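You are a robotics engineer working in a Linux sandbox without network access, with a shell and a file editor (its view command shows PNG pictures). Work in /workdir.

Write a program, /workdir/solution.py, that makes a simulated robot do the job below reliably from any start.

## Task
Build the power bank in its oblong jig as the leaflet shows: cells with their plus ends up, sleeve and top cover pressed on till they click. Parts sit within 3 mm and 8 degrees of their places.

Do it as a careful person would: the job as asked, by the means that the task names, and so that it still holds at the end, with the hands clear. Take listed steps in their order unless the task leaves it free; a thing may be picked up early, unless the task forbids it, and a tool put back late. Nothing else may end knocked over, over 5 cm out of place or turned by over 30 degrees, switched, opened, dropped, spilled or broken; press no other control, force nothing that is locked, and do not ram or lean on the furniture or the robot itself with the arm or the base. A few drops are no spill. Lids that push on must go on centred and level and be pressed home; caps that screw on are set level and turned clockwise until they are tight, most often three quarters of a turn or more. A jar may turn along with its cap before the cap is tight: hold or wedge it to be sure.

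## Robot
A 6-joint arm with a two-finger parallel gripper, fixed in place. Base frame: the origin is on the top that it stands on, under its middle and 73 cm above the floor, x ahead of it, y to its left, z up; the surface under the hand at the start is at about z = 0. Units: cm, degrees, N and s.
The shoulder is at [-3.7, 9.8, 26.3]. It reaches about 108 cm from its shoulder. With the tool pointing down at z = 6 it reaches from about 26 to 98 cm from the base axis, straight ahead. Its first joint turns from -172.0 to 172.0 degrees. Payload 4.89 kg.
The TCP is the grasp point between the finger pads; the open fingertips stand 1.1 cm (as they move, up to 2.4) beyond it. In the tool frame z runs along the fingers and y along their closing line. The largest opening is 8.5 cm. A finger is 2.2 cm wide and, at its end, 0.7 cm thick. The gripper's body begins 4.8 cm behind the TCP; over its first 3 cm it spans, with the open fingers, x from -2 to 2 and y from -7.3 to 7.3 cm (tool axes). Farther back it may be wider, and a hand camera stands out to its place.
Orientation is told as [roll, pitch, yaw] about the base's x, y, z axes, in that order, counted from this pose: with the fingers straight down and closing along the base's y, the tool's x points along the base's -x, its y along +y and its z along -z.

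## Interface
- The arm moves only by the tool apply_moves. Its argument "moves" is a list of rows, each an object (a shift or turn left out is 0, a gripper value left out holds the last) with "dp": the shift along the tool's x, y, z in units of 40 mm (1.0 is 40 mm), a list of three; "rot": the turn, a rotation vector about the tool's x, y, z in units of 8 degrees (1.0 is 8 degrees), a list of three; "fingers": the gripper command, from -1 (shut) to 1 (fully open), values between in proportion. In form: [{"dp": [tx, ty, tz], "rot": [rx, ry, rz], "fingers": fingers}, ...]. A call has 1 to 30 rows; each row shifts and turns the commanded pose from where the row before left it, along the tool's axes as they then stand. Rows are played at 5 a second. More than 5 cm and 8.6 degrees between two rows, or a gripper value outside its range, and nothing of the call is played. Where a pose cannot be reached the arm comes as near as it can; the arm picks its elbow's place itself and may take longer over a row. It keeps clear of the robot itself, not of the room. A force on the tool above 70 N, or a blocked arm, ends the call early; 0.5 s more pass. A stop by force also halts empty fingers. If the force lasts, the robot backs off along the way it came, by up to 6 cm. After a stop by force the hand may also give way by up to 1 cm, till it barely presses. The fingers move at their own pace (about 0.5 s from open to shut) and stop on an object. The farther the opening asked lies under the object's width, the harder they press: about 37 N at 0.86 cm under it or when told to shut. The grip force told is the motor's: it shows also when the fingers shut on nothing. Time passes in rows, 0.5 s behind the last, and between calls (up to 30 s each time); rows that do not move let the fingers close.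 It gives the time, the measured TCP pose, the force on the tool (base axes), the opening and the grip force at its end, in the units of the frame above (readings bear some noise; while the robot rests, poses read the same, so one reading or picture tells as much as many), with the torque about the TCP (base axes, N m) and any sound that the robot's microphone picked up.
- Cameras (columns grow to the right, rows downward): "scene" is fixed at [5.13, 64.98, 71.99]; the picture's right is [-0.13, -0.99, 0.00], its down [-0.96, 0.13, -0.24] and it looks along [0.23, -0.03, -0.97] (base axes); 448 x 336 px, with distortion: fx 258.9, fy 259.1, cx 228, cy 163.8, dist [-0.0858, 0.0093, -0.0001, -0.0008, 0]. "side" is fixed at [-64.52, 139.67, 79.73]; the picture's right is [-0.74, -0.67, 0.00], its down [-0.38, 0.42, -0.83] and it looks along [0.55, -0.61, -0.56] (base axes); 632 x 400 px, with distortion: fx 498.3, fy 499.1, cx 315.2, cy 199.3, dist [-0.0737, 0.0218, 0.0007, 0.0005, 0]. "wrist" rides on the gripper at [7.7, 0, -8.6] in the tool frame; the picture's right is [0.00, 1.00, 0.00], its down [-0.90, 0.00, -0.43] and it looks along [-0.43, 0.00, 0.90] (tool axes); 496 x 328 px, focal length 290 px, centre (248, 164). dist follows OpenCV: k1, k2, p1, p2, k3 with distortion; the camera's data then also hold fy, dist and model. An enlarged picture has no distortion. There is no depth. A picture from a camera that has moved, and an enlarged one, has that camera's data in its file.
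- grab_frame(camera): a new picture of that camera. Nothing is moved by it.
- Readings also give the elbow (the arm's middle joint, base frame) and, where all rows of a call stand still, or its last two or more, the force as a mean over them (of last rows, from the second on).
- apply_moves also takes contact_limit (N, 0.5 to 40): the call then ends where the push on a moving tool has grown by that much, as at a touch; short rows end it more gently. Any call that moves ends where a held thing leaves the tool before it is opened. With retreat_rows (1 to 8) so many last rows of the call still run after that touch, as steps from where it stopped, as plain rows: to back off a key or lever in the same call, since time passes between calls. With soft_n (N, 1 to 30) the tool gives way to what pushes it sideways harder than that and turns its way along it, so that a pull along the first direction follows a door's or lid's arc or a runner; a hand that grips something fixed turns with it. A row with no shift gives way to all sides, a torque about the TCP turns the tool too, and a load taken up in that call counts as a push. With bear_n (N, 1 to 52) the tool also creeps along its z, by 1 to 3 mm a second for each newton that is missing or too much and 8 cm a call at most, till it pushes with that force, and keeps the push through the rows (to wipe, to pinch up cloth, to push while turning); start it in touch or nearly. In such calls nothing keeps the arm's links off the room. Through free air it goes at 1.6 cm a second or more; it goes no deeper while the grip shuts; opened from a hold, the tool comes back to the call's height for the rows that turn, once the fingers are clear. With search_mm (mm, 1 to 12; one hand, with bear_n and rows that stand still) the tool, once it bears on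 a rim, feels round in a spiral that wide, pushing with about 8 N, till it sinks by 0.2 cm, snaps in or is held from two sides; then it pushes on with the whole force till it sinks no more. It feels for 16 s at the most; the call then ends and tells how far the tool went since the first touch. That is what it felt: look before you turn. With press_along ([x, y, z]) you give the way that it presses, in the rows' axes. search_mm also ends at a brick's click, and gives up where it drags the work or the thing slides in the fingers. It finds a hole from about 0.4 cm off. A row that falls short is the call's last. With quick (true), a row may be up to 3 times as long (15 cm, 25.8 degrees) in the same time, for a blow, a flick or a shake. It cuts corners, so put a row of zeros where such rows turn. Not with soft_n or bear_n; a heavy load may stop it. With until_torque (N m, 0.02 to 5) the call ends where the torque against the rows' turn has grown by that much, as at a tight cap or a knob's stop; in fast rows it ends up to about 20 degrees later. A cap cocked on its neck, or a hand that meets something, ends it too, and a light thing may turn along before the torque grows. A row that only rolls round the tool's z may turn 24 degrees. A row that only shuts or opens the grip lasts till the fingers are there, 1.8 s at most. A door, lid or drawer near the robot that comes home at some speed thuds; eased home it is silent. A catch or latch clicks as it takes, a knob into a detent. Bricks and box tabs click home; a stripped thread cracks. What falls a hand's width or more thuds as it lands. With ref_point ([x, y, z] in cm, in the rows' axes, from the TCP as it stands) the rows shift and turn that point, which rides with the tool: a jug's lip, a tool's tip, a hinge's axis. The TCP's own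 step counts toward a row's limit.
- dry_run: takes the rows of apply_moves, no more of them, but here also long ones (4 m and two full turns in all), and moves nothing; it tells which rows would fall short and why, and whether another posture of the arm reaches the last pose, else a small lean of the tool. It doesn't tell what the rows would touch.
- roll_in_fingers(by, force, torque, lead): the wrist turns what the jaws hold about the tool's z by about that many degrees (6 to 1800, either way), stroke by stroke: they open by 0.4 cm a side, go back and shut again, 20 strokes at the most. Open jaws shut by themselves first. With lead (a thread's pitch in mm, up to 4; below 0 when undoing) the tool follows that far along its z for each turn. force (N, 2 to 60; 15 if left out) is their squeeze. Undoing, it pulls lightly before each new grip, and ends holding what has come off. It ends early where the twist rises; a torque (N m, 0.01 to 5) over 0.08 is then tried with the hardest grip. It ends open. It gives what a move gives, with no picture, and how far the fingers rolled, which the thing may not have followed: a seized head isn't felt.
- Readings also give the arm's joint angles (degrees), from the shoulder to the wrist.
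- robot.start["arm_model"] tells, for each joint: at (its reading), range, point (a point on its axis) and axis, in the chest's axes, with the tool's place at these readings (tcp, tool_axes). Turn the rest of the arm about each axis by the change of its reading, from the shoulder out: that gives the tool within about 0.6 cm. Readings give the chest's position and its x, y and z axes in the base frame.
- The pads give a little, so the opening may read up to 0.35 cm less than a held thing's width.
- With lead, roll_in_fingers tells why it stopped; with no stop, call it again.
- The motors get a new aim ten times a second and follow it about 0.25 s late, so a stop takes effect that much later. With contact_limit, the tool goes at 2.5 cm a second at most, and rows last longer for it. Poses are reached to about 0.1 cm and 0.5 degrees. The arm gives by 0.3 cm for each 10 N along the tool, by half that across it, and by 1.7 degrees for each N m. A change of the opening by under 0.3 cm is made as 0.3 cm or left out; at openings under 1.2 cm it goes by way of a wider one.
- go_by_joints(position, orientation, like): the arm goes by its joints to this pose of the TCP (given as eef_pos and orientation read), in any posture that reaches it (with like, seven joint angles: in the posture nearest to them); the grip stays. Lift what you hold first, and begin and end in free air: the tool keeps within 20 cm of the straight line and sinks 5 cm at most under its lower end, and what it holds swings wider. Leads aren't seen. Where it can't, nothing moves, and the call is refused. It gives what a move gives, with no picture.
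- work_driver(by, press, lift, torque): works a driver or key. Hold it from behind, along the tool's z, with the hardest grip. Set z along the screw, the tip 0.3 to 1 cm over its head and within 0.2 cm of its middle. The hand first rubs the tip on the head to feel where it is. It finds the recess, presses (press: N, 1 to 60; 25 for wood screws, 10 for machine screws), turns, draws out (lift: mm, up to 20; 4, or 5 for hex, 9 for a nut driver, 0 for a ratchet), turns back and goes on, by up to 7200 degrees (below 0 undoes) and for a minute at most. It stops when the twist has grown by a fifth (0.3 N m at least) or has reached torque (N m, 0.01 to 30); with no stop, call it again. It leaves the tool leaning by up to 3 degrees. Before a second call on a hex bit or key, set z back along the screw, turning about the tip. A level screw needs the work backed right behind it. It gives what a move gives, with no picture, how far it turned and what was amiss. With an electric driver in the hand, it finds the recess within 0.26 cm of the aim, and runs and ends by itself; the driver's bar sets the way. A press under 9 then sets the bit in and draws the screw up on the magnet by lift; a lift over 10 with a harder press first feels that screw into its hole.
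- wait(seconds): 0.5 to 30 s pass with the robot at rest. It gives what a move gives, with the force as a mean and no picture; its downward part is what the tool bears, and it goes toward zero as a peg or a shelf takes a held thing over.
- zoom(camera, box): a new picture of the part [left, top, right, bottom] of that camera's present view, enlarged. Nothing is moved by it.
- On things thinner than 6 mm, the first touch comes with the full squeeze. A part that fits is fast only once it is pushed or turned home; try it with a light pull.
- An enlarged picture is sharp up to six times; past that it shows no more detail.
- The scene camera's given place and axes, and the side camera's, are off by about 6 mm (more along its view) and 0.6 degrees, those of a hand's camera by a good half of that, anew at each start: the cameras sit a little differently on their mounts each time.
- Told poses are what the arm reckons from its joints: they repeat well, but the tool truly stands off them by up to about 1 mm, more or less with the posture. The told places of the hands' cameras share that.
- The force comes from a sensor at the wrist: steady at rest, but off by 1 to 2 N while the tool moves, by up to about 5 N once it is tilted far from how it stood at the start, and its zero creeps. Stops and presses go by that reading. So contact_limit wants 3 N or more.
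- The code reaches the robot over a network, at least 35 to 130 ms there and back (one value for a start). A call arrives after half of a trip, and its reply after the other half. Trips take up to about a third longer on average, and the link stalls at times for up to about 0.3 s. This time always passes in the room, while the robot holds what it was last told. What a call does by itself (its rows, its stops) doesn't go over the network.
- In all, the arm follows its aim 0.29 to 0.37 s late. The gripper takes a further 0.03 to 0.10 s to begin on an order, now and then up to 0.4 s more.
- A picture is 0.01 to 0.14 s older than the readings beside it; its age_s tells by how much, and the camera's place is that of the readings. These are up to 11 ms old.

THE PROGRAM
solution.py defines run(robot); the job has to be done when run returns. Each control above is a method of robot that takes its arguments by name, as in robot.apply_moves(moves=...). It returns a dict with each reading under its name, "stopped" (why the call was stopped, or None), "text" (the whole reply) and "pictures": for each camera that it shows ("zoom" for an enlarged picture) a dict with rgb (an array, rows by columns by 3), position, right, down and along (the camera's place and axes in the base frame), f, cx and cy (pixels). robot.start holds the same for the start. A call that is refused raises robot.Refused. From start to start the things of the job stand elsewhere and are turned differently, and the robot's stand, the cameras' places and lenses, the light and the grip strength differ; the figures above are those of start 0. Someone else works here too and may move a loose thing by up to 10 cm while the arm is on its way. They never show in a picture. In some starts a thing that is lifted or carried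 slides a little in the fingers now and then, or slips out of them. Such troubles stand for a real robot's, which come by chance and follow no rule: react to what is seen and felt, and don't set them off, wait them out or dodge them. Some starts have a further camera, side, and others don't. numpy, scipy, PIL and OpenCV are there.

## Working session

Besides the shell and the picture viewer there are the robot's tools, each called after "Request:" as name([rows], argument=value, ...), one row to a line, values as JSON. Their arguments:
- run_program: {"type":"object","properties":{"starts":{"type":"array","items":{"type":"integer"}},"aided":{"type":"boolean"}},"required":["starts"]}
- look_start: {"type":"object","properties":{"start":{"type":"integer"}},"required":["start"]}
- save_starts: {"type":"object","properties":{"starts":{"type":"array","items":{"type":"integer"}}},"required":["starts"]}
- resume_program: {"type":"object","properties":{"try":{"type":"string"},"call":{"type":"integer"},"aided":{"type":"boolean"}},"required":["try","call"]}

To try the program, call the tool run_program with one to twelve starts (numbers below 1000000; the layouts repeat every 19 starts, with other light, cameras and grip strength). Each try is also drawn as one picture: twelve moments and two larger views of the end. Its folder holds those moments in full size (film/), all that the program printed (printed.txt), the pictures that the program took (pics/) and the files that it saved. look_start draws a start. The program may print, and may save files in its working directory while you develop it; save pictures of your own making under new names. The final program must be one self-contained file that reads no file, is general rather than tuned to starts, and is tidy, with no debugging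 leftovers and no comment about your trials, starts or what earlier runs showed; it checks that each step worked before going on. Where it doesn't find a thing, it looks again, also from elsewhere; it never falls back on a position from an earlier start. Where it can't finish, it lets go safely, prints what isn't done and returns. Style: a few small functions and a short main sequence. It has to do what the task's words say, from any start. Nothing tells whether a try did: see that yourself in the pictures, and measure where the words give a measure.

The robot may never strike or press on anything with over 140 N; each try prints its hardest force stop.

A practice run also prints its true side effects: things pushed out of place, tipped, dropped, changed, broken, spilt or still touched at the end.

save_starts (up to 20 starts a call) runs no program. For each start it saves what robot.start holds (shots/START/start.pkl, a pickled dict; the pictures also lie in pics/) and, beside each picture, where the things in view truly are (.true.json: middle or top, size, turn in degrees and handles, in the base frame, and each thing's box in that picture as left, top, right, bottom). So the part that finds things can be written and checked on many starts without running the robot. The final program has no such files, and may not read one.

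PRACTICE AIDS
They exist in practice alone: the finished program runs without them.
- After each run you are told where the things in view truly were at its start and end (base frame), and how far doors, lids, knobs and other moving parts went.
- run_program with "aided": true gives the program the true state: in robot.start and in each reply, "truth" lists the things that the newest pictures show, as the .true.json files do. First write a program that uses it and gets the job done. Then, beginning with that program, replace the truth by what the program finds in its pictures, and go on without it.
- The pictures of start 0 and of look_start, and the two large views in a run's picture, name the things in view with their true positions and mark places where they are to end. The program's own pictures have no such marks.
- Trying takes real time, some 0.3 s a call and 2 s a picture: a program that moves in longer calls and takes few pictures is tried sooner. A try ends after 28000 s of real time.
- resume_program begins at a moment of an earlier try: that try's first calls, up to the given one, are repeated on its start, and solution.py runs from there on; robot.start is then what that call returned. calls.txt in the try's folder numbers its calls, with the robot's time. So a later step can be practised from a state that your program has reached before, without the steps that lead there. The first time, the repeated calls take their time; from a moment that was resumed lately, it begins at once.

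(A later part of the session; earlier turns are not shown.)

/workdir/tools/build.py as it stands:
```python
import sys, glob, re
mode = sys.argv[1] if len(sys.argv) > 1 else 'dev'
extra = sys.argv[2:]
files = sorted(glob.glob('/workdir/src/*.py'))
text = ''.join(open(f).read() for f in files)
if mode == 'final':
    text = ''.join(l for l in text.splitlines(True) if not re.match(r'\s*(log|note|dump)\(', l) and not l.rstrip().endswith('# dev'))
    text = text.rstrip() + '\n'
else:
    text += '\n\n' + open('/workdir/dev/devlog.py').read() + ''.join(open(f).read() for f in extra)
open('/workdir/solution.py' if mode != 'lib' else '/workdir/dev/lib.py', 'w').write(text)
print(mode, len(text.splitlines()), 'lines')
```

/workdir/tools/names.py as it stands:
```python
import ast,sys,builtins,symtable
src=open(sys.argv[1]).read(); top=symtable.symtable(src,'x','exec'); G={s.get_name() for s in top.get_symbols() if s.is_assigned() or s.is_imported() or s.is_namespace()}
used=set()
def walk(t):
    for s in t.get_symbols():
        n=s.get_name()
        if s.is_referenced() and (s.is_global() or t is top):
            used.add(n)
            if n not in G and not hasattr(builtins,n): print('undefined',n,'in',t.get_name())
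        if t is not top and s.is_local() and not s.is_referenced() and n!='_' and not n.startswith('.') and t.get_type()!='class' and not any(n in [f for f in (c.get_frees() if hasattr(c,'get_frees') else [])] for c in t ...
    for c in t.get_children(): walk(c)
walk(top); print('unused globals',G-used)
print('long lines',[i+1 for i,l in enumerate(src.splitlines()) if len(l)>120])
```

View /workdir/tmp/a.png

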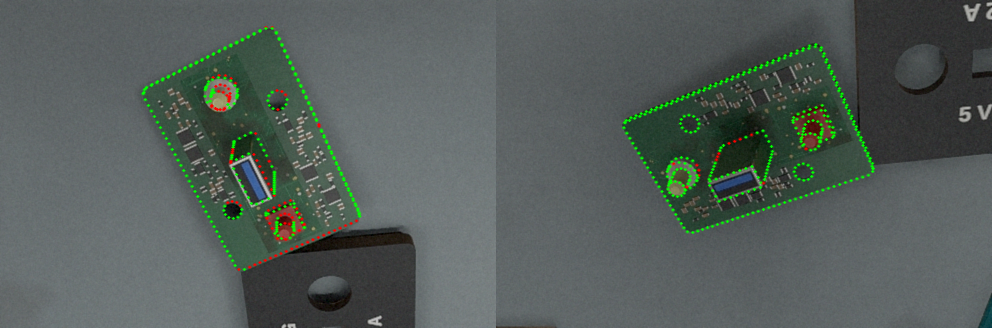

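```bash
cd /workdir && python3 tools/build.py dev; cp -r src tmp/src_v7
```

```text
dev 1410 lines
```

Request:
run_program(starts=[67,72,74,60,65,69])

```text
start 67: the program ran to its end; ended at 1633 s after 1127 calls; force stops 0; side effects: none; picture: runs/028_start67/film.png
truly, at the start (base frame, cm): black bottom cap middle [66.5, -2.9, 0.9], turned 122.0 degrees; yellow cell spacer middle [55.8, -4.3, 1.1], turned 17.0 degrees; green round cell middle [50.9, 2.5, 3.3], turned 164.0 degrees; green round cell middle [48.7, 12.3, 3.3], turned 100.0 degrees; green round cell middle [54.7, 26.6, 3.3], turned -126.0 degrees; green round cell middle [59.6, 7.3, 3.3], turned 23.0 degrees; green round cell middle [79.4, 24.2, 3.3], turned 131.0 degrees; green round cell middle [61.1, 26.7, 3.3], turned 73.0 degrees; orange cell spacer middle [90.2, 9.8, 1.4], turned -11.0 degrees; blue contact plate middle [100.9, -3.7, 1.2], turned -22.0 degrees; green converter board middle [101.3, 34.5, 1.1], turned 104.0 degrees; red push cap middle [68.7, 16.9, 1.0], turned 174.0 degrees; white torch lens middle [71.7, 6.1, 0.9], turned 85.0 degrees; teal case sleeve middle [86.1, -1.0, 2.7], turned -142.0 degrees; black top cover middle [89.6, 24.4, 0.6], turned 37.0 degrees; wooden cell block middle [59.0, 17.0, 0.8], turned 0.0 degrees
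truly, at the end (base frame, cm): black bottom cap middle [78.0, 14.5, 1.9], turned -180.0 degrees; yellow cell spacer middle [78.0, 14.4, 2.5], turned 0.0 degrees; green round cell middle [80.1, 15.5, 4.8], turned -179.0 degrees; green round cell middle [80.0, 13.4, 4.8], turned 90.0 degrees; green round cell middle [75.8, 15.5, 4.8], turned -141.0 degrees; green round cell middle [78.0, 15.5, 4.8], turned 121.0 degrees; green round cell middle [77.9, 13.4, 4.8], turned 56.0 degrees; green round cell middle [75.8, 13.4, 4.8], turned 56.0 degrees; orange cell spacer middle [78.0, 14.5, 8.3], turned 0.0 degrees; blue contact plate middle [78.0, 14.5, 8.5], turned 0.0 degrees; green converter board middle [78.0, 14.5, 9.8], turned 0.0 degrees; red push cap middle [80.1, 14.5, 10.2], turned 167.0 degrees; white torch lens middle [75.9, 14.5, 10.1], turned 73.0 degrees; teal case sleeve middle [78.0, 14.5, 6.3], turned -180.0 degrees; black top cover middle [78.0, 14.5, 10.5], turned -180.0 degrees; leaflet middle [73.6, 43.9, 13.3], turned -10.0 degrees
The power bank is built.

start 72: the program ran to its end; ended at 1666 s after 1170 calls; force stops 0; side effects: none; picture: runs/028_start72/film.png
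truly, at the start (base frame, cm): black bottom cap middle [46.2, -41.4, 0.9], turned -143.0 degrees; yellow cell spacer middle [36.8, -37.3, 1.1], turned -8.0 degrees; green round cell middle [66.6, -31.8, 3.3], turned -104.0 degrees; green round cell middle [57.5, -39.2, 3.3], turned 26.0 degrees; green round cell middle [58.9, -22.1, 3.3], turned -125.0 degrees; green round cell middle [47.7, -48.9, 3.3], turned 166.0 degrees; green round cell middle [58.3, -12.1, 3.3], turned 11.0 degrees; green round cell middle [60.3, -58.0, 3.3], turned -170.0 degrees; orange cell spacer middle [56.2, -52.7, 1.4], turned -161.0 degrees; blue contact plate middle [68.7, -73.0, 1.2], turned -55.0 degrees; green converter board middle [76.2, -38.9, 1.1], turned 107.0 degrees; red push cap middle [96.7, -47.5, 1.0], turned -55.0 degrees; white torch lens middle [47.4, -56.9, 0.9], turned -156.0 degrees; teal case sleeve middle [90.2, -61.1, 2.7], turned 167.0 degrees; black top cover middle [71.6, -57.3, 0.6], turned -78.0 degrees
truly, at the end (base frame, cm): black bottom cap middle [65.4, -44.9, 1.9], turned 135.0 degrees; yellow cell spacer middle [65.4, -44.9, 2.5], turned -45.0 degrees; green round cell middle [66.2, -44.1, 4.8], turned 154.0 degrees; green round cell middle [64.7, -45.6, 4.8], turned -40.0 degrees; green round cell middle [66.2, -47.1, 4.8], turned -121.0 degrees; green round cell middle [64.7, -42.6, 4.8], turned -178.0 degrees; green round cell middle [67.7, -45.6, 4.8], turned -1.0 degrees; green round cell middle [63.1, -44.1, 4.8], turned -158.0 degrees; orange cell spacer middle [65.4, -44.9, 8.3], turned 135.0 degrees; blue contact plate middle [65.4, -44.9, 8.5], turned -45.0 degrees; green converter board middle [65.4, -44.9, 9.8], turned -45.0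 degrees; red push cap middle [66.9, -46.4, 10.2], turned -107.0 degrees; white torch lens middle [63.9, -43.4, 10.1], turned 92.0 degrees; teal case sleeve middle [65.4, -44.9, 6.3], turned 135.0 degrees; black top cover middle [65.4, -44.9, 10.5], turned 135.0 degrees; wooden cell block middle [53.8, -29.7, 0.8], turned -45.0 degrees
The power bank is built.

start 74: the program ran to its end; ended at 1414 s after 955 calls; force stops 0; side effects: none; picture: runs/028_start74/film.png
truly, at the start (base frame, cm): black bottom cap middle [66.3, -3.9, 0.9], turned -82.0 degrees; yellow cell spacer middle [81.4, 1.0, 1.1], turned 122.0 degrees; green round cell middle [57.9, 8.0, 3.3], turned -78.0 degrees; green round cell middle [59.4, 3.4, 3.3], turned -11.0 degrees; green round cell middle [71.6, 26.4, 3.3], turned -56.0 degrees; green round cell middle [77.4, 27.8, 3.3], turned 23.0 degrees; green round cell middle [65.4, 3.9, 3.3], turned -27.0 degrees; green round cell middle [66.3, 25.8, 3.3], turned 110.0 degrees; orange cell spacer middle [91.2, -3.4, 1.4], turned 178.0 degrees; blue contact plate middle [101.1, -2.4, 1.2], turned 3.0 degrees; green converter board middle [93.3, 17.8, 1.7], turned 117.0 degrees; red push cap middle [54.4, 25.4, 1.0], turned -175.0 degrees; white torch lens middle [88.4, 5.9, 0.9], turned -91.0 degrees; teal case sleeve middle [101.3, 29.9, 2.7], turned 172.0 degrees; black top cover middle [90.5, 24.6, 0.6], turned 97.0 degrees; wooden cell block middle [59.0, 17.0, 0.8], turned 0.0 degrees
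truly, at the end (base frame, cm): black bottom cap middle [78.0, 14.5, 1.9], turned 0.0 degrees; yellow cell spacer middle [77.9, 14.5, 2.5], turned 180.0 degrees; green round cell middle [80.0, 13.4, 4.8], turned -72.0 degrees; green round cell middle [80.0, 15.6, 4.8], turned 0.0 degrees; green round cell middle [77.9, 15.5, 4.8], turned 29.0 degrees; green round cell middle [77.9, 13.4, 4.8], turned -64.0 degrees; green round cell middle [75.8, 15.6, 4.8], turned -19.0 degrees; green round cell middle [75.8, 13.5, 4.8], turned 117.0 degrees; orange cell spacer middle [77.9, 14.5, 8.3], turned 0.0 degrees; blue contact plate middle [78.0, 14.4, 8.5], turned 0.0 degrees; green converter board middle [78.0, 14.4, 9.8], turned 0.0 degrees; red push cap middle [80.1, 14.4, 10.2], turned -178.0 degrees; white torch lens middle [75.9, 14.4, 10.1], turned -81.0 degrees; teal case sleeve middle [78.0, 14.5, 6.3], turned -180.0 degrees; black top cover middle [78.0, 14.5, 10.5], turned 0.0 degrees; wooden cell block middle [59.0, 17.0, 0.8], turned 0.0 degrees
The power bank is built.

start 60: the program ran to its end; ended at 1456 s after 962 calls; force stops 0; side effects: none; picture: runs/028_start60/film.png
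truly, at the start (base frame, cm): black bottom cap middle [43.4, -41.5, 0.9], turned 118.0 degrees; yellow cell spacer middle [58.5, -16.1, 1.1], turned -58.0 degrees; green round cell middle [37.1, -45.8, 3.3], turned 2.0 degrees; green round cell middle [65.6, -27.8, 3.3], turned 118.0 degrees; green round cell middle [79.5, -42.4, 3.3], turned 121.0 degrees; green round cell middle [41.7, -28.8, 3.3], turned -30.0 degrees; green round cell middle [50.9, -52.0, 3.3], turned -139.0 degrees; green round cell middle [53.8, -46.3, 3.3], turned 139.0 degrees; orange cell spacer middle [60.8, -55.4, 1.4], turned 43.0 degrees; blue contact plate middle [76.7, -74.6, 1.2], turned -24.0 degrees; green converter board middle [84.6, -55.6, 1.1], turned -171.0 degrees; red push cap middle [68.1, -71.6, 1.0], turned -172.0 degrees; white torch lens middle [50.8, -57.7, 0.9], turned 45.0 degrees; teal case sleeve middle [100.0, -48.1, 2.7], turned 39.0 degrees; black top cover middle [70.2, -61.8, 0.6], turned -172.0 degrees; leaflet middle [46.9, 15.8, 13.3], turned -45.0 degrees
truly, at the end (base frame, cm): black bottom cap middle [65.4, -44.9, 1.9], turned 135.0 degrees; yellow cell spacer middle [65.4, -44.9, 2.5], turned 135.0 degrees; green round cell middle [66.2, -47.1, 4.8], turned 32.0 degrees; green round cell middle [64.7, -42.6, 4.8], turned 113.0 degrees; green round cell middle [66.2, -44.1, 4.8], turned 26.0 degrees; green round cell middle [67.7, -45.6, 4.8], turned -23.0 degrees; green round cell middle [63.2, -44.1, 4.8], turned -106.0 degrees; green round cell middle [64.7, -45.6, 4.8], turned 79.0 degrees; orange cell spacer middle [65.5, -44.9, 8.3], turned -45.0 degrees; blue contact plate middle [65.5, -44.9, 8.5], turned -45.0 degrees; green converter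 board middle [65.5, -44.9, 9.8], turned -45.0 degrees; red push cap middle [66.9, -46.3, 10.2], turned -158.0 degrees; white torch lens middle [63.9, -43.4, 10.1], turned 65.0 degrees; teal case sleeve middle [65.4, -44.9, 6.3], turned 135.0 degrees; black top cover middle [65.4, -44.9, 10.5], turned 135.0 degrees; wooden cell block middle [53.7, -29.7, 0.8], turned -45.0 degrees
The power bank is built.

start 65: the program ran to its end; ended at 1381 s after 932 calls; force stops 0; side effects: none; picture: runs/028_start65/film.png
truly, at the start (base frame, cm): black bottom cap middle [81.4, 7.2, 0.9], turned 159.0 degrees; yellow cell spacer middle [47.4, 31.6, 1.1], turned 170.0 degrees; green round cell middle [47.7, 2.9, 3.3], turned 167.0 degrees; green round cell middle [46.8, -5.6, 3.3], turned 29.0 degrees; green round cell middle [39.7, 9.2, 3.3], turned 108.0 degrees; green round cell middle [60.6, 21.0, 3.3], turned -71.0 degrees; green round cell middle [40.4, -6.7, 3.3], turned -1.0 degrees; green round cell middle [65.9, 26.3, 3.3], turned 160.0 degrees; orange cell spacer middle [61.4, 0.4, 1.4], turned -80.0 degrees; blue contact plate middle [95.1, 0.5, 1.2], turned 5.0 degrees; green converter board middle [84.0, 22.5, 1.9], turned 49.0 degrees; red push cap middle [71.1, 0.4, 1.0], turned 59.0 degrees; white torch lens middle [106.3, 7.8, 0.9], turned 85.0 degrees; teal case sleeve middle [102.1, 19.6, 2.7], turned 52.0 degrees; black top cover middle [87.6, 19.4, 0.6], turned 18.0 degrees; orange back cover middle [22.5, 14.5, 3.4], turned 0.0 degrees
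truly, at the end (base frame, cm): black bottom cap middle [68.0, 14.5, 1.9], turned 180.0 degrees; yellow cell spacer middle [68.0, 14.5, 2.5], turned -180.0 degrees; green round cell middle [65.9, 13.5, 4.8], turned -161.0 degrees; green round cell middle [70.1, 13.5, 4.8], turned 45.0 degrees; green round cell middle [65.9, 15.6, 4.8], turned 113.0 degrees; green round cell middle [68.0, 13.5, 4.8], turned -158.0 degrees; green round cell middle [70.1, 15.6, 4.8], turned 23.0 degrees; green round cell middle [68.0, 15.6, 4.8], turned -128.0 degrees; orange cell spacer middle [68.0, 14.5, 8.3], turned 0.0 degrees; blue contact plate middle [68.0, 14.5, 8.5], turned 0.0 degrees; green converter board middle [68.0, 14.5, 9.8], turned 0.0 degrees; red push cap middle [70.1, 14.5, 10.2], turned 76.0 degrees; white torch lens middle [65.9, 14.5, 10.1], turned 35.0 degrees; teal case sleeve middle [68.0, 14.5, 6.3], turned 180.0 degrees; black top cover middle [68.0, 14.5, 10.5], turned 0.0 degrees; leaflet middle [74.9, 41.2, 13.3], turned -2.0 degrees
The power bank is built.

start 69: the program ran to its end; ended at 1341 s after 916 calls; force stops 0; side effects: none; picture: runs/028_start69/film.png
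truly, at the start (base frame, cm): black bottom cap middle [62.4, -0.7, 0.9], turned 11.0 degrees; yellow cell spacer middle [46.2, 38.8, 1.1], turned -26.0 degrees; green round cell middle [52.9, -7.4, 3.3], turned 155.0 degrees; green round cell middle [43.3, 4.5, 3.3], turned -26.0 degrees; green round cell middle [52.9, 7.4, 3.3], turned 103.0 degrees; green round cell middle [50.5, 26.5, 3.3], turned -58.0 degrees; green round cell middle [75.0, 9.7, 3.3], turned -175.0 degrees; green round cell middle [38.2, 16.0, 3.3], turned -129.0 degrees; orange cell spacer middle [74.4, 0.5, 1.4], turned 108.0 degrees; blue contact plate middle [84.5, 4.3, 1.2], turned 18.0 degrees; green converter board middle [58.3, 5.3, 1.1], turned 164.0 degrees; red push cap middle [50.6, 1.7, 1.0], turned -85.0 degrees; white torch lens middle [105.4, 8.7, 0.9], turned -36.0 degrees; teal case sleeve middle [90.3, 20.6, 2.7], turned -93.0 degrees; black top cover middle [75.8, 25.4, 0.6], turned 25.0 degrees; wooden cell block middle [49.0, 17.0, 0.8], turned 0.0 degrees
truly, at the end (base frame, cm): black bottom cap middle [68.0, 14.5, 1.9], turned -180.0 degrees; yellow cell spacer middle [68.0, 14.5, 2.5], turned 0.0 degrees; green round cell middle [65.9, 15.6, 4.8], turned -179.0 degrees; green round cell middle [70.1, 13.5, 4.8], turned -22.0 degrees; green round cell middle [68.0, 15.5, 4.8], turned -161.0 degrees; green round cell middle [65.8, 13.4, 4.8], turned -60.0 degrees; green round cell middle [68.0, 13.5, 4.8], turned 119.0 degrees; green round cell middle [70.1, 15.5, 4.8], turned -134.0 degrees; orange cell spacer middle [68.0, 14.5, 8.3], turned -180.0 degrees; blue contact plate middle [68.0, 14.5, 8.5], turned 0.0 degrees; green converter board middle [68.0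, 14.5, 9.8], turned 0.0 degrees; red push cap middle [70.1, 14.5, 10.2], turned -65.0 degrees; white torch lens middle [65.9, 14.5, 10.1], turned -23.0 degrees; teal case sleeve middle [68.0, 14.5, 6.3], turned -180.0 degrees; black top cover middle [68.0, 14.5, 10.5], turned 0.0 degrees; white spacer block middle [84.5, 4.3, 0.5], turned 18.0 degrees
The power bank is built.
```

```bash
cd /workdir && ls && python3 tools/tr.py 028 | head -150
```

```text
dev
pics
runs
shots
solution.py
src
start0
tmp
tools
== 028_start60 [ 1217] ['peak MB 487']
56  slipped [65.4, -44.9, 8.6, -45.0, 0.2, -0.2] 0.
82  admit yellow spacer 0.85 [65.1, -45.18, 2.15, 135.44, 0.03, 19.89]
92  PUT yellow spacer [0.0, -0.0, 0.6, 0.1, -0.0, 0.2] [-1.6, -0.6, 1.8] False
178 rearr contact plate 0,0 tool -35
231 drag sleeve [99.3, -47.7, 7.9, -27.1, -40.0, 0.0] [-8.6, -2.3, 0.0]
== 028_start65 [ 1083] ['peak MB 471']
43  admit board 0.91 [84.1, 22.05, 0.86, 48.42, 7.33, -12.04]
138 TROUBLE the orange spacer is no longer where it was
157  admit orange spacer 0.96 [55.25, 5.89, 0.01, 100.06, 0.0, 0.0]
190 rearr lens 0,0 tool -20
== 028_start67 [ 1603] ['peak MB 480']
82  PUT cell [-0.0, 0.0, 1.9, 0.2, 0.0, 0.2] [0.1, -0.6, -0.4] False
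84  PUT cell [-0.0, -0.0, 1.9, 0.0, 0.0, 0.2] [0.1, -1.4, -0.5] False
88  PUT cell [-0.0, 0.0, 1.9, -0.2, 0.0, 0.1] [0.4, -1.1, 0.5] False
90  PUT cell [0.0, 0.0, 1.9, -0.1, 0.0, -0.1] [0.3, -0.7, 0.5] False
94  PUT cell [0.0, -0.0, 1.9, -0.0, -0.0, 0.1] [-0.3, -0.8, 0.8] False
96  PUT cell [0.1, 0.0, 1.9, 0.2, -0.2, 0.0] [-0.1, -0.6, -0.2] False
97 TROUBLE the cell does not go in
194 drag board [100.9, 33.4, 4.5, -110.1, 50.0, 0.0] [-4.5, -7.7, 0.0]
200 TROUBLE the board is no longer where it was
226  admit board 0.89 [97.75, 28.64, -0.0, 104.7, -0.0, -0.0]
230 drag board [98.1, 28.5, 4.8, -12.6, -15.0, 0.0] [-0.0, -9.0, 0.0]
== 028_start69 [ 1087] ['peak MB 473']
44  admit board 0.87 [58.34, 5.31, 0.02, 164.34, -0.0, -0.0]
169 rearr lens 0,0 tool -20
176  PUT lens [-0.0, 0.0, 0.9, 0.1, 0.4, 0.1] [-0.4, -1.3, 0.0] False
204 TROUBLE the sleeve is no longer where it was
218  admit sleeve 0.68 [96.09, 22.27, 2.68, 91.12, -0.0, 90.0]
228  pinched 1.3 21.0
== 028_start72 [ 1310] ['peak MB 487']
41  admit top cover 0.89 [71.56, -57.31, 0.02, 101.78, -0.0, -0.0]
46  admit orange spacer 0.8 [56.19, -52.76, -0.0, 18.64, 0.0, 0.0]
51  admit sleeve 0.82 [89.19, -65.12, 2.75, 166.93, 0.0, 90.0]
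126  slipped [58.7, -22.1, 17.8, -34.0, -0.3, 0.1] 0
147  admit cell 0.84 [58.82, -22.2, 0.04, -178.38, 0.0, -0.0]
209  heard : thud
211  slipped [59.5, -47.9, 14.5, -51.5, 0.4, -0.3] 0
231  admit lens 0.74 [55.08, -59.09, 0.64, 0.0, 90.0, -88.56]
233 rearr lens 0,0 tool -40
252 rearr push cap 0,0 tool -30
274 drag sleeve [89.7, -60.7, 8.0, -46.0, -35.0, 0.0] [-4.5, 7.7, 0.0]
== 028_start74 [ 1113] ['peak MB 479']
187 drag sleeve [101.4, 30.0, 8.1, 17.4, -20.0, 0.0] [-2.3, -8.6, 0.0]
199 TROUBLE the sleeve is no longer where it was
213  admit sleeve 0.85 [103.83, 22.66, 2.75, 174.01, -0.0, -90.0]
219 drag sleeve [103.6, 18.5, 8.0, 0.8, -20.0, 0.0] [-5.0, 0.0, 0.0]
```

```bash
cd /workdir; wc -l src/*.py; cat tools/build.py
```

```text
  123 src/a_geometry.py
   89 src/b_parts.py
  152 src/c_vision.py
  140 src/d_arm.py
  231 src/e_bench.py
  284 src/f_finding.py
  216 src/g_handling.py
  141 src/h_main.py
 1376 total
import sys, glob, re
mode = sys.argv[1] if len(sys.argv) > 1 else 'dev'
extra = sys.argv[2:]
files = sorted(glob.glob('/workdir/src/*.py'))
text = ''.join(open(f).read() for f in files)
if mode == 'final':
    text = ''.join(l for l in text.splitlines(True) if not re.match(r'\s*(log|note|dump)\(', l) and not l.rstrip().endswith('# dev'))
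    text = text.rstrip() + '\n'
else:
    text += '\n\n' + open('/workdir/dev/devlog.py').read() + ''.join(open(f).read() for f in extra)
open('/workdir/solution.py' if mode != 'lib' else '/workdir/dev/lib.py', 'w').write(text)
print(mode, len(text.splitlines()), 'lines')
```

```bash
cd /workdir && python3 tools/build.py final && python3 tools/names.py solution.py | grep -v "unused local"; sed -n 1,480p solution.py
```

```text
final 1341 lines
unused globals {'run'}
long lines []
"""Builds the power bank in its jig. Units: cm, degrees, N; poses are 4 x 4 matrices."""
import itertools
from collections import Counter, namedtuple
from contextlib import suppress

import cv2
import numpy as np
from numpy.linalg import inv, norm
from scipy.cluster.hierarchy import fclusterdata
from scipy.optimize import least_squares
from scipy.spatial import ConvexHull, cKDTree
from scipy.spatial.transform import Rotation


class Trouble(Exception):
    """A step has not worked."""


# ------------------------------------------------------------------ geometry

UP = np.array([0, 0, 1.0])


def pose(at=(0, 0, 0), yaw=0, pitch=0, roll=0):
    T = np.eye(4)
    T[:3, :3] = Rotation.from_euler('xyz', [roll, pitch, yaw], degrees=True).as_matrix()
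    T[:3, 3] = at
    return T


def twist(d):
    """The pose for a shift d[:3] and a rotation vector d[3:]."""
    T = pose(d[:3])
    T[:3, :3] = Rotation.from_rotvec(d[3:], degrees=True).as_matrix()
    return T


def between(A, B):
    """The shift and rotation vector, in A's axes, that lead from A to B."""
    D = inv(A) @ B
    return np.r_[D[:3, 3], Rotation.from_matrix(D[:3, :3]).as_rotvec(degrees=True)]


def apply(T, X):
    return X @ T[:3, :3].T + T[:3, 3]


def raised(T, by):
    return pose((0, 0, by)) @ T


def heading(v):
    return np.degrees(np.arctan2(v[1], v[0]))


def angle(u, v):
    return np.degrees(np.arccos(np.clip(np.dot(u, v) / norm(u) / norm(v), -1, 1)))


def lattice(*values):
    return np.array(list(itertools.product(*values)))


def squared(T):
    """The attitude nearest to T's with one of its own axes upright."""
    axis = T[:3, np.argmax(abs(T[2, :3]))]
    turn = np.cross(axis * np.sign(axis[2]), UP)
    return twist(np.r_[0, 0, 0, turn / (norm(turn) + 1e-9) * angle(axis * axis[2], UP)]) @ pose(-T[:3, 3]) @ T


Solid = namedtuple('Solid', 'x y half_x half_y radius low high')


def box(length, width, low, high, radius=0.03, x=0, y=0):
    """An upright prism with rounded corners; with low == high, a mark on a face."""
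    return Solid(x, y, length / 2, width / 2, radius, low, high)


def rod(diameter, low, high, x=0, y=0):
    return box(diameter, diameter, low, high, diameter / 2, x, y)


def distance(solids, X):
    """Signed distance of points from the nearest of some solids."""
    nearest = np.inf
    for s in solids:
        u = abs(X[..., 0] - s.x) - s.half_x + s.radius
        v = abs(X[..., 1] - s.y) - s.half_y + s.radius
        side = np.hypot(u.clip(0), v.clip(0)) + np.maximum(u, v).clip(None, 0) - s.radius
        end = np.maximum(s.low - X[..., 2], X[..., 2] - s.high)
        nearest = np.minimum(nearest, np.hypot(side.clip(0), end.clip(0)) + np.maximum(side, end).clip(None, 0))
    return nearest


def outline(s):
    """Points round a solid, with their outward normals."""
    turn = np.radians(np.arange(1, 360, 2))
    normals = np.c_[np.cos(turn), np.sin(turn)]
    return np.sign(normals) * [s.half_x - s.radius, s.half_y - s.radius] + s.radius * normals + [s.x, s.y], normals


def rim(s, z, step):
    """Evenly spaced points round a solid at a height, with their tangents."""
    P = outline(s)[0]
    P = np.r_[P, P[:1]]
    way = np.r_[0, np.cumsum(norm(np.diff(P, axis=0), axis=1))]
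    at = np.linspace(0, way[-1], max(12, int(way[-1] / step)), endpoint=False) + 0.03
    a, b = (np.c_[np.interp(t, way, P[:, 0]), np.interp(t, way, P[:, 1]), np.full(len(t), z)] for t in (at, at + 0.01))
    return a, (b - a) / 0.01


def skin(solids, step=0.5):
    """Points all over some solids."""
    points = []
    for s in solids:
        ring = np.r_[rim(s, 0, step)[0][:, :2], outline(s)[0][22::45]]
        for z in set(np.linspace(s.low, s.high, 2 + int((s.high - s.low) / step / 2))):
            points.append(np.c_[ring, np.full(len(ring), z)])
        inner = np.mgrid[-s.half_x + step:s.half_x - step:2 * step, -s.half_y + step:s.half_y - step:2 * step]
        points += [np.c_[inner.reshape(2, -1).T + [s.x, s.y], np.full(inner[0].size, z)] for z in {s.low, s.high}]
    return np.concatenate(points)


# ------------------------------------------------------------------ the parts

# A tint is log(red / green), log(blue / green) and log(brightness).
# A grip tells the yaws of the closing line, the width across it and the height of the fingertips.
Part = namedtuple('Part', 'name tints solids grips')
Grip = namedtuple('Grip', 'yaws width height')

SOCKETS = [(x, y) for x in (0, -2.115, 2.115) for y in (-1.057, 1.057)]
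PINS = [(1.2, -1.3), (-1.2, 1.3)]
STEM = 2.1
ACROSS, ALONG, ANY_WAY = (0, 180), (90, 270), tuple(range(0, 360, 15))

JIG = Part('jig', [(0, 0, 5.3)], [box(12, 9.6, 0, 1, 0.6), box(8.6, 6.5, 1, 1.5, 0.3), box(7.95, 5.85, 1.5, 1.5)]
           + [rod(0.66, 1, 1.1, x, y) for x in (-5.1, 5.1) for y in (-3.9, 3.9)], [])
REST = box(5, 2.8, -1, 0)  # the block under the contact plate
CAP = Part('bottom cap', [(0, 0, 4.3)],
           [box(7.5, 5.4, 0, 1.2, 0.3), box(7.06, 4.96, 1.2, 1.8, 0.1), box(6.8, 4.68, 1.8, 1.8)],
           [Grip(ACROSS, 5.4, 0.62), Grip(ALONG, 7.5, 0.62)])
LOWER = Part('yellow spacer', [(0.2, -1, 4.6)],
             [box(6.6, 4.5, 0, 2.2)] + [rod(2.05, 2.2, 2.2, *at) for at in SOCKETS],
             [Grip(ACROSS, 4.5, 1.6), Grip(ALONG, 6.6, 1.6)])
CELL = Part('cell', [(-0.05, -0.1, 5.3), (-0.7, -0.35, 4.9)],
            [rod(1.82, 0, 6.3), rod(1.48, 6.4, 6.4), rod(0.7, 6.48, 6.48)], [Grip(ANY_WAY, 1.82, 5.4)])
UPPER = Part('orange spacer', [(0.48, -0.54, 5), (0.54, -0.42, 4.45)],
             [box(6.6, 4.5, 0, 1.33)] + [rod(0.5, 1.33, 2.55, *at) for at in PINS]
             + [rod(0.7, 1.33, 1.33, *at) for at in SOCKETS], [Grip(ACROSS, 4.5, 0.25), Grip(ALONG, 6.6, 0.25)])
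PLATE = Part('contact plate', [(-0.17, 0.35, 4.85)],
             [box(6.2, 4.1, 0, 0.4, 0.2)] + [rod(0.54, 0.4, 0.4, *at) for at in PINS]
             + [box(5.62, 0.5, 0.4, 0.4, y=y) for y in (-0.6, 0.6)], [Grip(ACROSS, 4.1, -0.2), Grip(ALONG, 6.2, -0.2)])
BOARD = Part('board', [(-0.17, -0.2, 4.6), (-0.38, -0.28, 4.1)],
             [box(6.2, 4.1, 0, 0.16, 0.2), box(1.36, 0.66, 0.16, 2.15), box(0.87, 0.87, 0.16, 0.46, x=STEM),
              rod(0.9, 0.16, 0.46, -STEM), rod(0.5, 0.46, 1.2, STEM), rod(0.5, 0.46, 1.2, -STEM)]
             + [rod(0.54, 0.16, 0.16, *at) for at in PINS],
             [Grip(ACROSS, 0.66, 1.2), Grip(ALONG, 1.36, 1.25), Grip(ALONG, 6.2, -0.3), Grip(ACROSS, 4.1, -0.3)])
LENS = Part('lens', [(0, 0, 5.45)], [rod(1.3, 0, 1.55), rod(0.78, 1.8, 1.8)], [Grip(ANY_WAY, 1.3, 0.7)])
PUSHER = Part('push cap', [(0.78, -0.08, 4.8)], [rod(1.3, 0, 1.85), rod(1.06, 1.97, 1.97)], [Grip(ANY_WAY, 1.3, 0.8)])
SLEEVE = Part('sleeve', [(-0.85, 0.03, 4.7), (-0.35, -0.09, 4.15)],
              [box(7.5, 5.4, 0, 8.2, 0.3), box(7.2, 5.1, 0, 0, 0.1), box(7.2, 5.1, 8.2, 8.2, 0.1)],
              [Grip(ACROSS, 5.4, 5.2), Grip(ALONG, 7.5, 5.2), Grip(ALONG, 7.5, 7), Grip(ALONG, 7.5, 1.2)])
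COVER = Part('top cover', [(0, 0, 4.45)],
             [box(7.5, 5.4, 0.5, 1.1, 0.3), box(7, 4.92, 0, 0.5, 0.1), box(1.5, 0.78, 1.1, 1.1),
              rod(1.4, 1.1, 1.1, STEM), rod(1.4, 1.1, 1.1, -STEM)], [Grip(ACROSS, 5.4, 0.58), Grip(ALONG, 7.5, 0.58)])

# Where a part's outline looks the same turned over: that turn, points that are redder the right way round,
# the axis along which they face, and a redness between that of these points and that of their counterparts.
TELLTALES = {
    CELL.name: (pose(6.48 * UP, pitch=180), lattice((-0.35, 0, 0.35), (-0.35, 0, 0.35), [6.48]), 2, -0.3),
    BOARD.name: (pose(yaw=180), lattice((STEM - 0.1, STEM + 0.1), (-0.1, 0.1), [1.2]), 2, 0.4),
    SLEEVE.name: (pose(8.2 * UP, pitch=180),
                  lattice((-2.6, -2.4, -2.2, 2.2, 2.4, 2.6), (-2.7, 2.7), (3.45, 3.6, 3.75, 3.9)), 1, np.nan)}

# The leaflet: each part is lined up with an earlier one and sits at a height over the bench, in one of some yaws.
# Seen from the front of the bench, x runs to the right.
Step = namedtuple('Step', 'part base x y z yaws')
LEAFLET = ([Step(CAP, JIG, 0, 0, 1.0, ACROSS), Step(LOWER, CAP, 0, 0, 1.4, ACROSS)]
           + [Step(CELL, LOWER, x, y, 1.57, ANY_WAY) for x, y in SOCKETS]
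           + [Step(UPPER, LOWER, 0, 0, 6.95, ACROSS), Step(PLATE, UPPER, 0, 0, 8.28, ACROSS),
              Step(BOARD, UPPER, 0, 0, 8.7, (0,)), Step(LENS, BOARD, -STEM, 0, 9.17, ANY_WAY),
              Step(PUSHER, BOARD, STEM, 0, 9.17, ANY_WAY), Step(SLEEVE, CAP, 0, 0, 2.2, ACROSS),
              Step(COVER, SLEEVE, 0, 0, 9.92, ACROSS)])
ROUND, CLICKING = (CELL, LENS, PUSHER), (SLEEVE, COVER)


class Thing:
    """A part, where it is, and the step that has built it in."""

    def __init__(self, part, T):
        self.part, self.T, self.skin, self.step = part, T, skin(part.solids), None
        self.centre, self.size = self.skin[:, 2].max() / 2 * UP, norm(np.ptp(self.skin, axis=0)) + 0.5

    def points(self):
        return apply(self.T, self.skin)

    def middle(self):
        return apply(self.T, self.centre)

    def facing(self, axis, eye):
        """How squarely one of its axes lies in the line of sight, from 0 to 1."""
        return abs(np.cos(np.radians(angle(self.T[:3, axis], eye - self.middle()))))

    def turned(self, attitude):
        """Its pose when turned about its middle into some attitude."""
        return pose(self.middle() - attitude[:3, :3] @ self.centre - attitude[:3, 3]) @ attitude

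    def resting(self, attitude):
        """The pose in which it rests in some attitude with its middle over the origin."""
        return pose(np.r_[-apply(attitude, self.centre)[:2], -apply(attitude, self.skin)[:, 2].min()]) @ attitude


# ------------------------------------------------------------------ pictures

SEEN = 0.6  # the share of a thing's edges that have to show


class View:
    """A picture of the hand's camera."""

    def __init__(self, picture, bench):
        self.bench, self.tool, self.opening = bench, bench.arm.T.copy(), bench.arm.opening
        self.tool[:3, :3] = np.c_[picture['right'], picture['down'], picture['along']] @ CAMERA[:3, :3].T
        self.f, self.centre = picture['f'], np.array([picture['cx'], picture['cy']]) - 0.5
        self.image = cv2.GaussianBlur(np.log(picture['rgb'].astype(np.float32) + 25), (0, 0), 0.8)

    @property
    def T(self):
        return self.tool @ self.bench.mount

    def project(self, X, T=None):
        X = apply(inv(self.T if T is None else T), X)
        return X[..., :2] / X[..., 2:] * self.f + self.centre

    def sample(self, uv):
        return cv2.remap(self.image, uv.astype(np.float32), None, cv2.INTER_LINEAR, borderMode=cv2.BORDER_REPLICATE)

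    def tints(self, X, screens):
        """The tints of those points that are to be seen."""
        X = X[self.shows(X, screens)]
        colours = self.sample(self.project(X)[None])[0] if len(X) else np.zeros((0, 3))
        return colours @ [[1, 0, 1 / 3], [-1, -1, 1 / 3], [0, 1, 1 / 3]]

    def shows(self, X, screens):
        """Which points are in the picture and not behind the screens, a list of (solids, pose)."""
        uv = self.project(X)
        seen = np.all((uv > 3) & (uv < np.array(self.image.shape[1::-1]) - 4), axis=1)
        for solids, T in screens + [(fingers(self.opening), self.tool)]:
            seen[seen] = ~hidden(solids, apply(inv(T), X[seen]), apply(inv(T), self.T[:3, 3]))
        return seen

    def clear(self):
        """1 where the picture is not covered by the gripper, else 0."""
        mask = np.ones(self.image.shape[:2], np.float32)
        for solid in hand(self.opening)[:-2]:
            uv = self.project(apply(self.tool, skin([solid._replace(low=max(solid.low, -7.5))])))
            cv2.fillConvexPoly(mask, cv2.convexHull(uv.clip(-9000, 9000).astype(np.int32)), 0)
        return cv2.erode(mask, np.ones((13, 13)))


def hidden(solids, X, eye):
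    """Which points have a solid between them and the eye."""
    way = (eye - X) / norm(eye - X, axis=1, keepdims=True)
    gone, blocked = np.full(len(X), 0.08), np.zeros(len(X), bool)
    for _ in range(25):
        gap = distance(solids, X + way * gone[:, None])
        blocked |= (gap < -0.015) & (gone < norm(eye - X, axis=1))
        gone += np.maximum(gap, 0.25 * np.minimum(gone, 1.5))
    return blocked


def edges(solids, eye, step):
    """Points on the rims and the contours of some solids, with their directions."""
    found = []
    for s in solids:
        found += [rim(s, z, step) for z in {s.low, s.high}]
        P, normals = outline(s)
        facing = ((eye[:2] - P) * normals).sum(1) > 0
        z = np.arange(s.low + step / 2, s.high, step)
        for p in P[facing != np.roll(facing, 1)]:
            found.append((np.c_[np.tile(p, (len(z), 1)), z], np.tile(UP, (len(z), 1))))
    return (np.concatenate(column) for column in zip(*found))


def visible_edges(view, solids, T, screens):
    eye = apply(inv(T), view.T[:3, 3])
    X, D = edges(solids, eye, 6 * norm(eye - solids[0].high / 2 * UP) / view.f)
    seen = view.shows(apply(T, X), [(solids, T)] + screens)
    return X[seen], D[seen]


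def probe(view, X, D, place, d, reach):
    """The contrast across each edge point, and how far the point moves in the picture as d changes."""
    uv = view.project(apply(place(d), X))
    along = view.project(apply(place(d), X + 0.01 * D)) - uv
    along /= norm(along, axis=1, keepdims=True) + 1e-9
    across = along[:, ::-1] * [1, -1]
    lines = uv[:, None] + across[:, None] * np.arange(-reach - 1, reach + 2)[:, None]
    profile = sum(view.sample(lines + k * along[:, None]) for k in (-3, -1.5, 0, 1.5, 3)) / 5
    slopes = [((view.project(apply(place(d + step), X)) - uv) * across).sum(1) * 100 for step in np.eye(6) / 100]
    return norm(profile[:, 2:] - profile[:, :-2], axis=2), np.transpose(slopes)


def peaks(contrast, width):
    """For each row of contrasts the offset of the likeliest edge, and its weight."""
    before, here, after = contrast[:, :-2], contrast[:, 1:-1], contrast[:, 2:]
    offsets = np.arange(here.shape[1]) - here.shape[1] // 2
    merit = ((here >= before) & (here > after) & (here > 0.04)) * np.sqrt(here) * np.exp(-0.5 * (offsets / width) ** 2)
    best = np.arange(len(merit)), merit.argmax(1)
    a, b, c = before[best], here[best], after[best]
    offset = offsets[best[1]] + 0.5 * (a - c) / np.minimum(a - 2 * b + c, -1e-9)
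    return offset, np.where(merit[best] > 1e-3, b / (b + 0.1), 0)


def fit(solids, views, guess, spread, screens=(), axes=None):
    """Lays a model's edges on the pictures. Gives its pose and the share of its edges that show.

    spread tells how far the guess may be off, in shifts and turns about the given axes or its own."""
    axes = guess if axes is None else axes
    spread, d, chance = np.array(spread, float) + 1e-6, np.zeros(6), np.random.default_rng(0)

    def place(d):
        return axes @ twist(d) @ inv(axes) @ guess

    def measure(d, reach):
        columns = [probe(view, X, D, place, d, reach) for view, (X, D) in zip(views, models) if len(X)]
        return (np.concatenate(column) for column in zip(*columns))

    for reach, scale in ((40, 1), (16, 0.3)):
        models = [visible_edges(view, solids, place(d), list(screens)) for view in views]
        if sum(len(X) for X, _ in models) < 15:
            return guess, 0
        contrast, slopes = measure(d, reach)
        step, scatter = np.zeros(6), spread * scale
        for blur in (3, 2.5, 2, 1.5, 1, 1):
            merit = cv2.GaussianBlur(contrast / (contrast + 0.1), (0, 1), blur)
            tries = step + chance.normal(size=(1000, 6)) * scatter
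            at = np.clip(np.rint(slopes @ tries.T).astype(int) + reach, 0, 2 * reach)
            cost = 0.002 * (((d + tries) / spread) ** 2).sum(1) - np.take_along_axis(merit, at, 1).mean(0)
            best = tries[np.argsort(cost)[:25]]
            step, scatter = best[:5].mean(0), best.std(0) * 1.3
        d += step
    for width in (2.5, 1.5, 1.2, 1.2):
        contrast, slopes = measure(d, 6)
        offset, weight = peaks(contrast, width)
        weighted, prior = slopes.T * weight / (1 + (offset / width) ** 2) ** 2, np.diag(spread ** -2)
        d += np.linalg.solve(weighted @ slopes + prior, weighted @ offset - prior @ d)
    return place(d), np.mean((abs(offset) < 1.5) & (weight > 0))


def right_way_round(thing, views):
    """Turns a thing's pose over where the views show that it lies the other way round."""
    if thing.part.name in TELLTALES:
        turn, marks, axis, middling = TELLTALES[thing.part.name]
        view = max(views, key=lambda view: thing.facing(axis, view.T[:3, 3]))
        reds = [view.tints(apply(T, marks), [(thing.part.solids, T)])[:, 0] for T in (thing.T, thing.T @ turn)]
        here, there = (red.mean() if len(red) else middling for red in reds)
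        if there > here + 0.05:
            thing.T = thing.T @ turn


# ------------------------------------------------------------------ the arm

SHOULDER = np.array([6, 0, 26.3])
UPPER_ARM, FOREARM, WRIST_SIDE, WRIST_OUT, HAND = 42.5, 39.2, 13.4, 10.0, 24.2
JOINT_RANGE = np.array([[-103, 112], [-14, 110], [7, 158], [-62, 262], [28, 144], [-173, 173]])
LINK_RADII = (7, 6.5, 6.5, 4.6)
DOWN = pose(pitch=180)
CAMERA = pose((7.7, 0, -8.6), pitch=-25.6) @ pose(yaw=90)
OPEN = 8.5
HOUSING = [box(4, 14.6, -9.5, -4.8), box(8, 8, -14, -7, 3), box(8, 5, -13.5, -7, x=7)]
BODY = skin(HOUSING, 1.5)


def joints(T):
    """The joint angles for a tool pose, elbow up, or None where it is out of reach."""
    wrist = T[:3, 3] - HAND * T[:3, 2] - SHOULDER
    if np.hypot(*wrist[:2]) < 2 * WRIST_SIDE:
        return None
    base = np.arctan2(wrist[1], wrist[0]) - np.arcsin(WRIST_SIDE / np.hypot(*wrist[:2]))
    ahead, left = np.array([[np.cos(base), np.sin(base), 0], [-np.sin(base), np.cos(base), 0]])
    out = np.cross(T[:3, 2], left)
    out /= norm(out) + 1e-12
    r, h = (wrist - WRIST_OUT * out) @ ahead, wrist[2] - WRIST_OUT * out[2]
    bend = np.arccos(np.clip((r * r + h * h - UPPER_ARM ** 2 - FOREARM ** 2) / (2 * UPPER_ARM * FOREARM), -1, 1))
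    lift = np.arctan2(r, h) - np.arctan2(FOREARM * np.sin(bend), UPPER_ARM + FOREARM * np.cos(bend))
    q = np.degrees([base, lift, bend, lift + bend + np.arctan2(out[2], out @ ahead),
                    np.arccos(T[:3, 2] @ left), np.arctan2(T[:3, 1] @ out, -T[:3, 0] @ out)])
    return q if np.all((q > JOINT_RANGE[:, 0]) & (q < JOINT_RANGE[:, 1])) and q[1] + q[2] < 182 else None


def links(q):
    """The tool pose at some joint angles, and the arm's centre line from elbow to gripper."""
    elbow = pose(SHOULDER, q[0], q[1]) @ pose((0, 0, UPPER_ARM), pitch=q[2])
    wrist = elbow @ pose((0, 0, FOREARM), pitch=-q[3])
    T = wrist @ pose((WRIST_OUT, WRIST_SIDE, 0), roll=90 - q[4]) @ DOWN @ pose((0, 0, HAND), q[5])
    return T, np.array([elbow[:3, 3], wrist[:3, 3], apply(wrist, np.array([0, WRIST_SIDE, 0])),
                        apply(T, -HAND * UP), apply(T, -12 * UP)])


def tip(opening):
    """How far the fingertips stand beyond the TCP."""
    return np.sqrt(5.75 ** 2 - (opening / 2 - 0.57) ** 2) - 3.3


def fingers(opening):
    end = tip(opening)
    return [box(2.2, thick, end - back, end - front, y=side * (opening + thick) / 2)
            for side in (-1, 1) for thick, back, front in ((0.75, 1.9, 0), (1.4, 4.5, 1.9))]


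def hand(opening):
    """Solids in the tool frame that enclose the gripper and its camera."""
    end = tip(opening)
    knuckles = [box(3.2, 3.2, -6, end - 4.2, y=side * (opening / 2 + 1.6)) for side in (-1, 1)]
    return fingers(opening) + knuckles + HOUSING


class Arm:
    """Moves the tool; `aim` is the commanded pose, `T` the measured one and `load` the width of what it holds."""

    def __init__(self, robot):
        self.robot, self.snapped, self.load = robot, False, 0
        self.read(robot.start)
        self.aim = self.T

    def read(self, reply):
        roll, pitch, yaw = reply['orientation']
        self.T = pose(reply['eef_pos'], yaw, pitch, roll) @ DOWN
        self.q = np.delete(reply['joint angles'], 2)
        self.opening, self.force, self.text = reply['grip_width'], np.array(reply['ft_force']), reply['text']
        self.snapped |= 'snap' in self.text or 'click' in self.text
        if self.opening < self.load - 0.4:
            self.aim, self.load = self.T, 0
            raise Trouble('a part has slipped out of the fingers')
        return reply['stopped'] or 'out of reach' in self.text

    def play(self, poses, **options):
        """Goes through poses, one to a row. Tells whether it has got to the last."""
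        for first in range(0, len(poses), 30):
            batch = poses[first:first + 30]
            steps = [between(A, B) for A, B in zip([self.aim] + batch, batch)]
            rows = [{'dp': (d[:3] / 4).tolist(), 'rot': (d[3:] / 8).tolist()} for d in steps]
            stopped = self.read(self.robot.apply_moves(moves=rows, **options))
            self.aim = self.T if stopped else batch[-1]
            if stopped:
                return False
        return True

    def line(self, goal, step=2.0, **options):
        d = between(self.aim, goal)
        count = int(max(norm(d[:3]) / step, norm(d[3:]) / 6)) + 1
        return self.play([self.aim @ twist(d * k / count) for k in range(1, count + 1)], **options)

    def settle(self, goal):
        """Reaches a pose closely, ending with a step too big for the arm's dead band."""
        for _ in range(2):
            d = between(self.aim, goal)
            count = int(max(norm(d[:3]) / 1.5, norm(d[3:]) / 5)) + 1
            way = [raised(self.aim @ twist(d * k / count), 0.3) @ pose(yaw=1.5) for k in range(1, count + 1)]
            self.play(way + [goal, goal])
            self.aim, miss = self.T, between(goal, self.T)
            if norm(miss[:3]) < 0.05 and norm(miss[3:]) < 0.25:
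                return

    def grip(self, opening):
        self.load = 0
        self.read(self.robot.apply_moves(moves=[{'fingers': float(np.clip(2 * opening / OPEN - 1, -1, 1))}]))

    def rest(self):
        self.read(self.robot.wait(seconds=0.5))


def sweep(stops):
    """Joint angles along a way through some postures, near enough together for one row each."""
    way = []
    for a, b in zip(stops, stops[1:]):
        probes = [links(q)[0] for q in np.linspace(a, b, 9)]
        steps = np.array([between(A, B) for A, B in zip(probes, probes[1:])])
        count = int(8 * max(norm(steps[:, :3], axis=1).max() / 3, norm(steps[:, 3:], axis=1).max() / 7,
```

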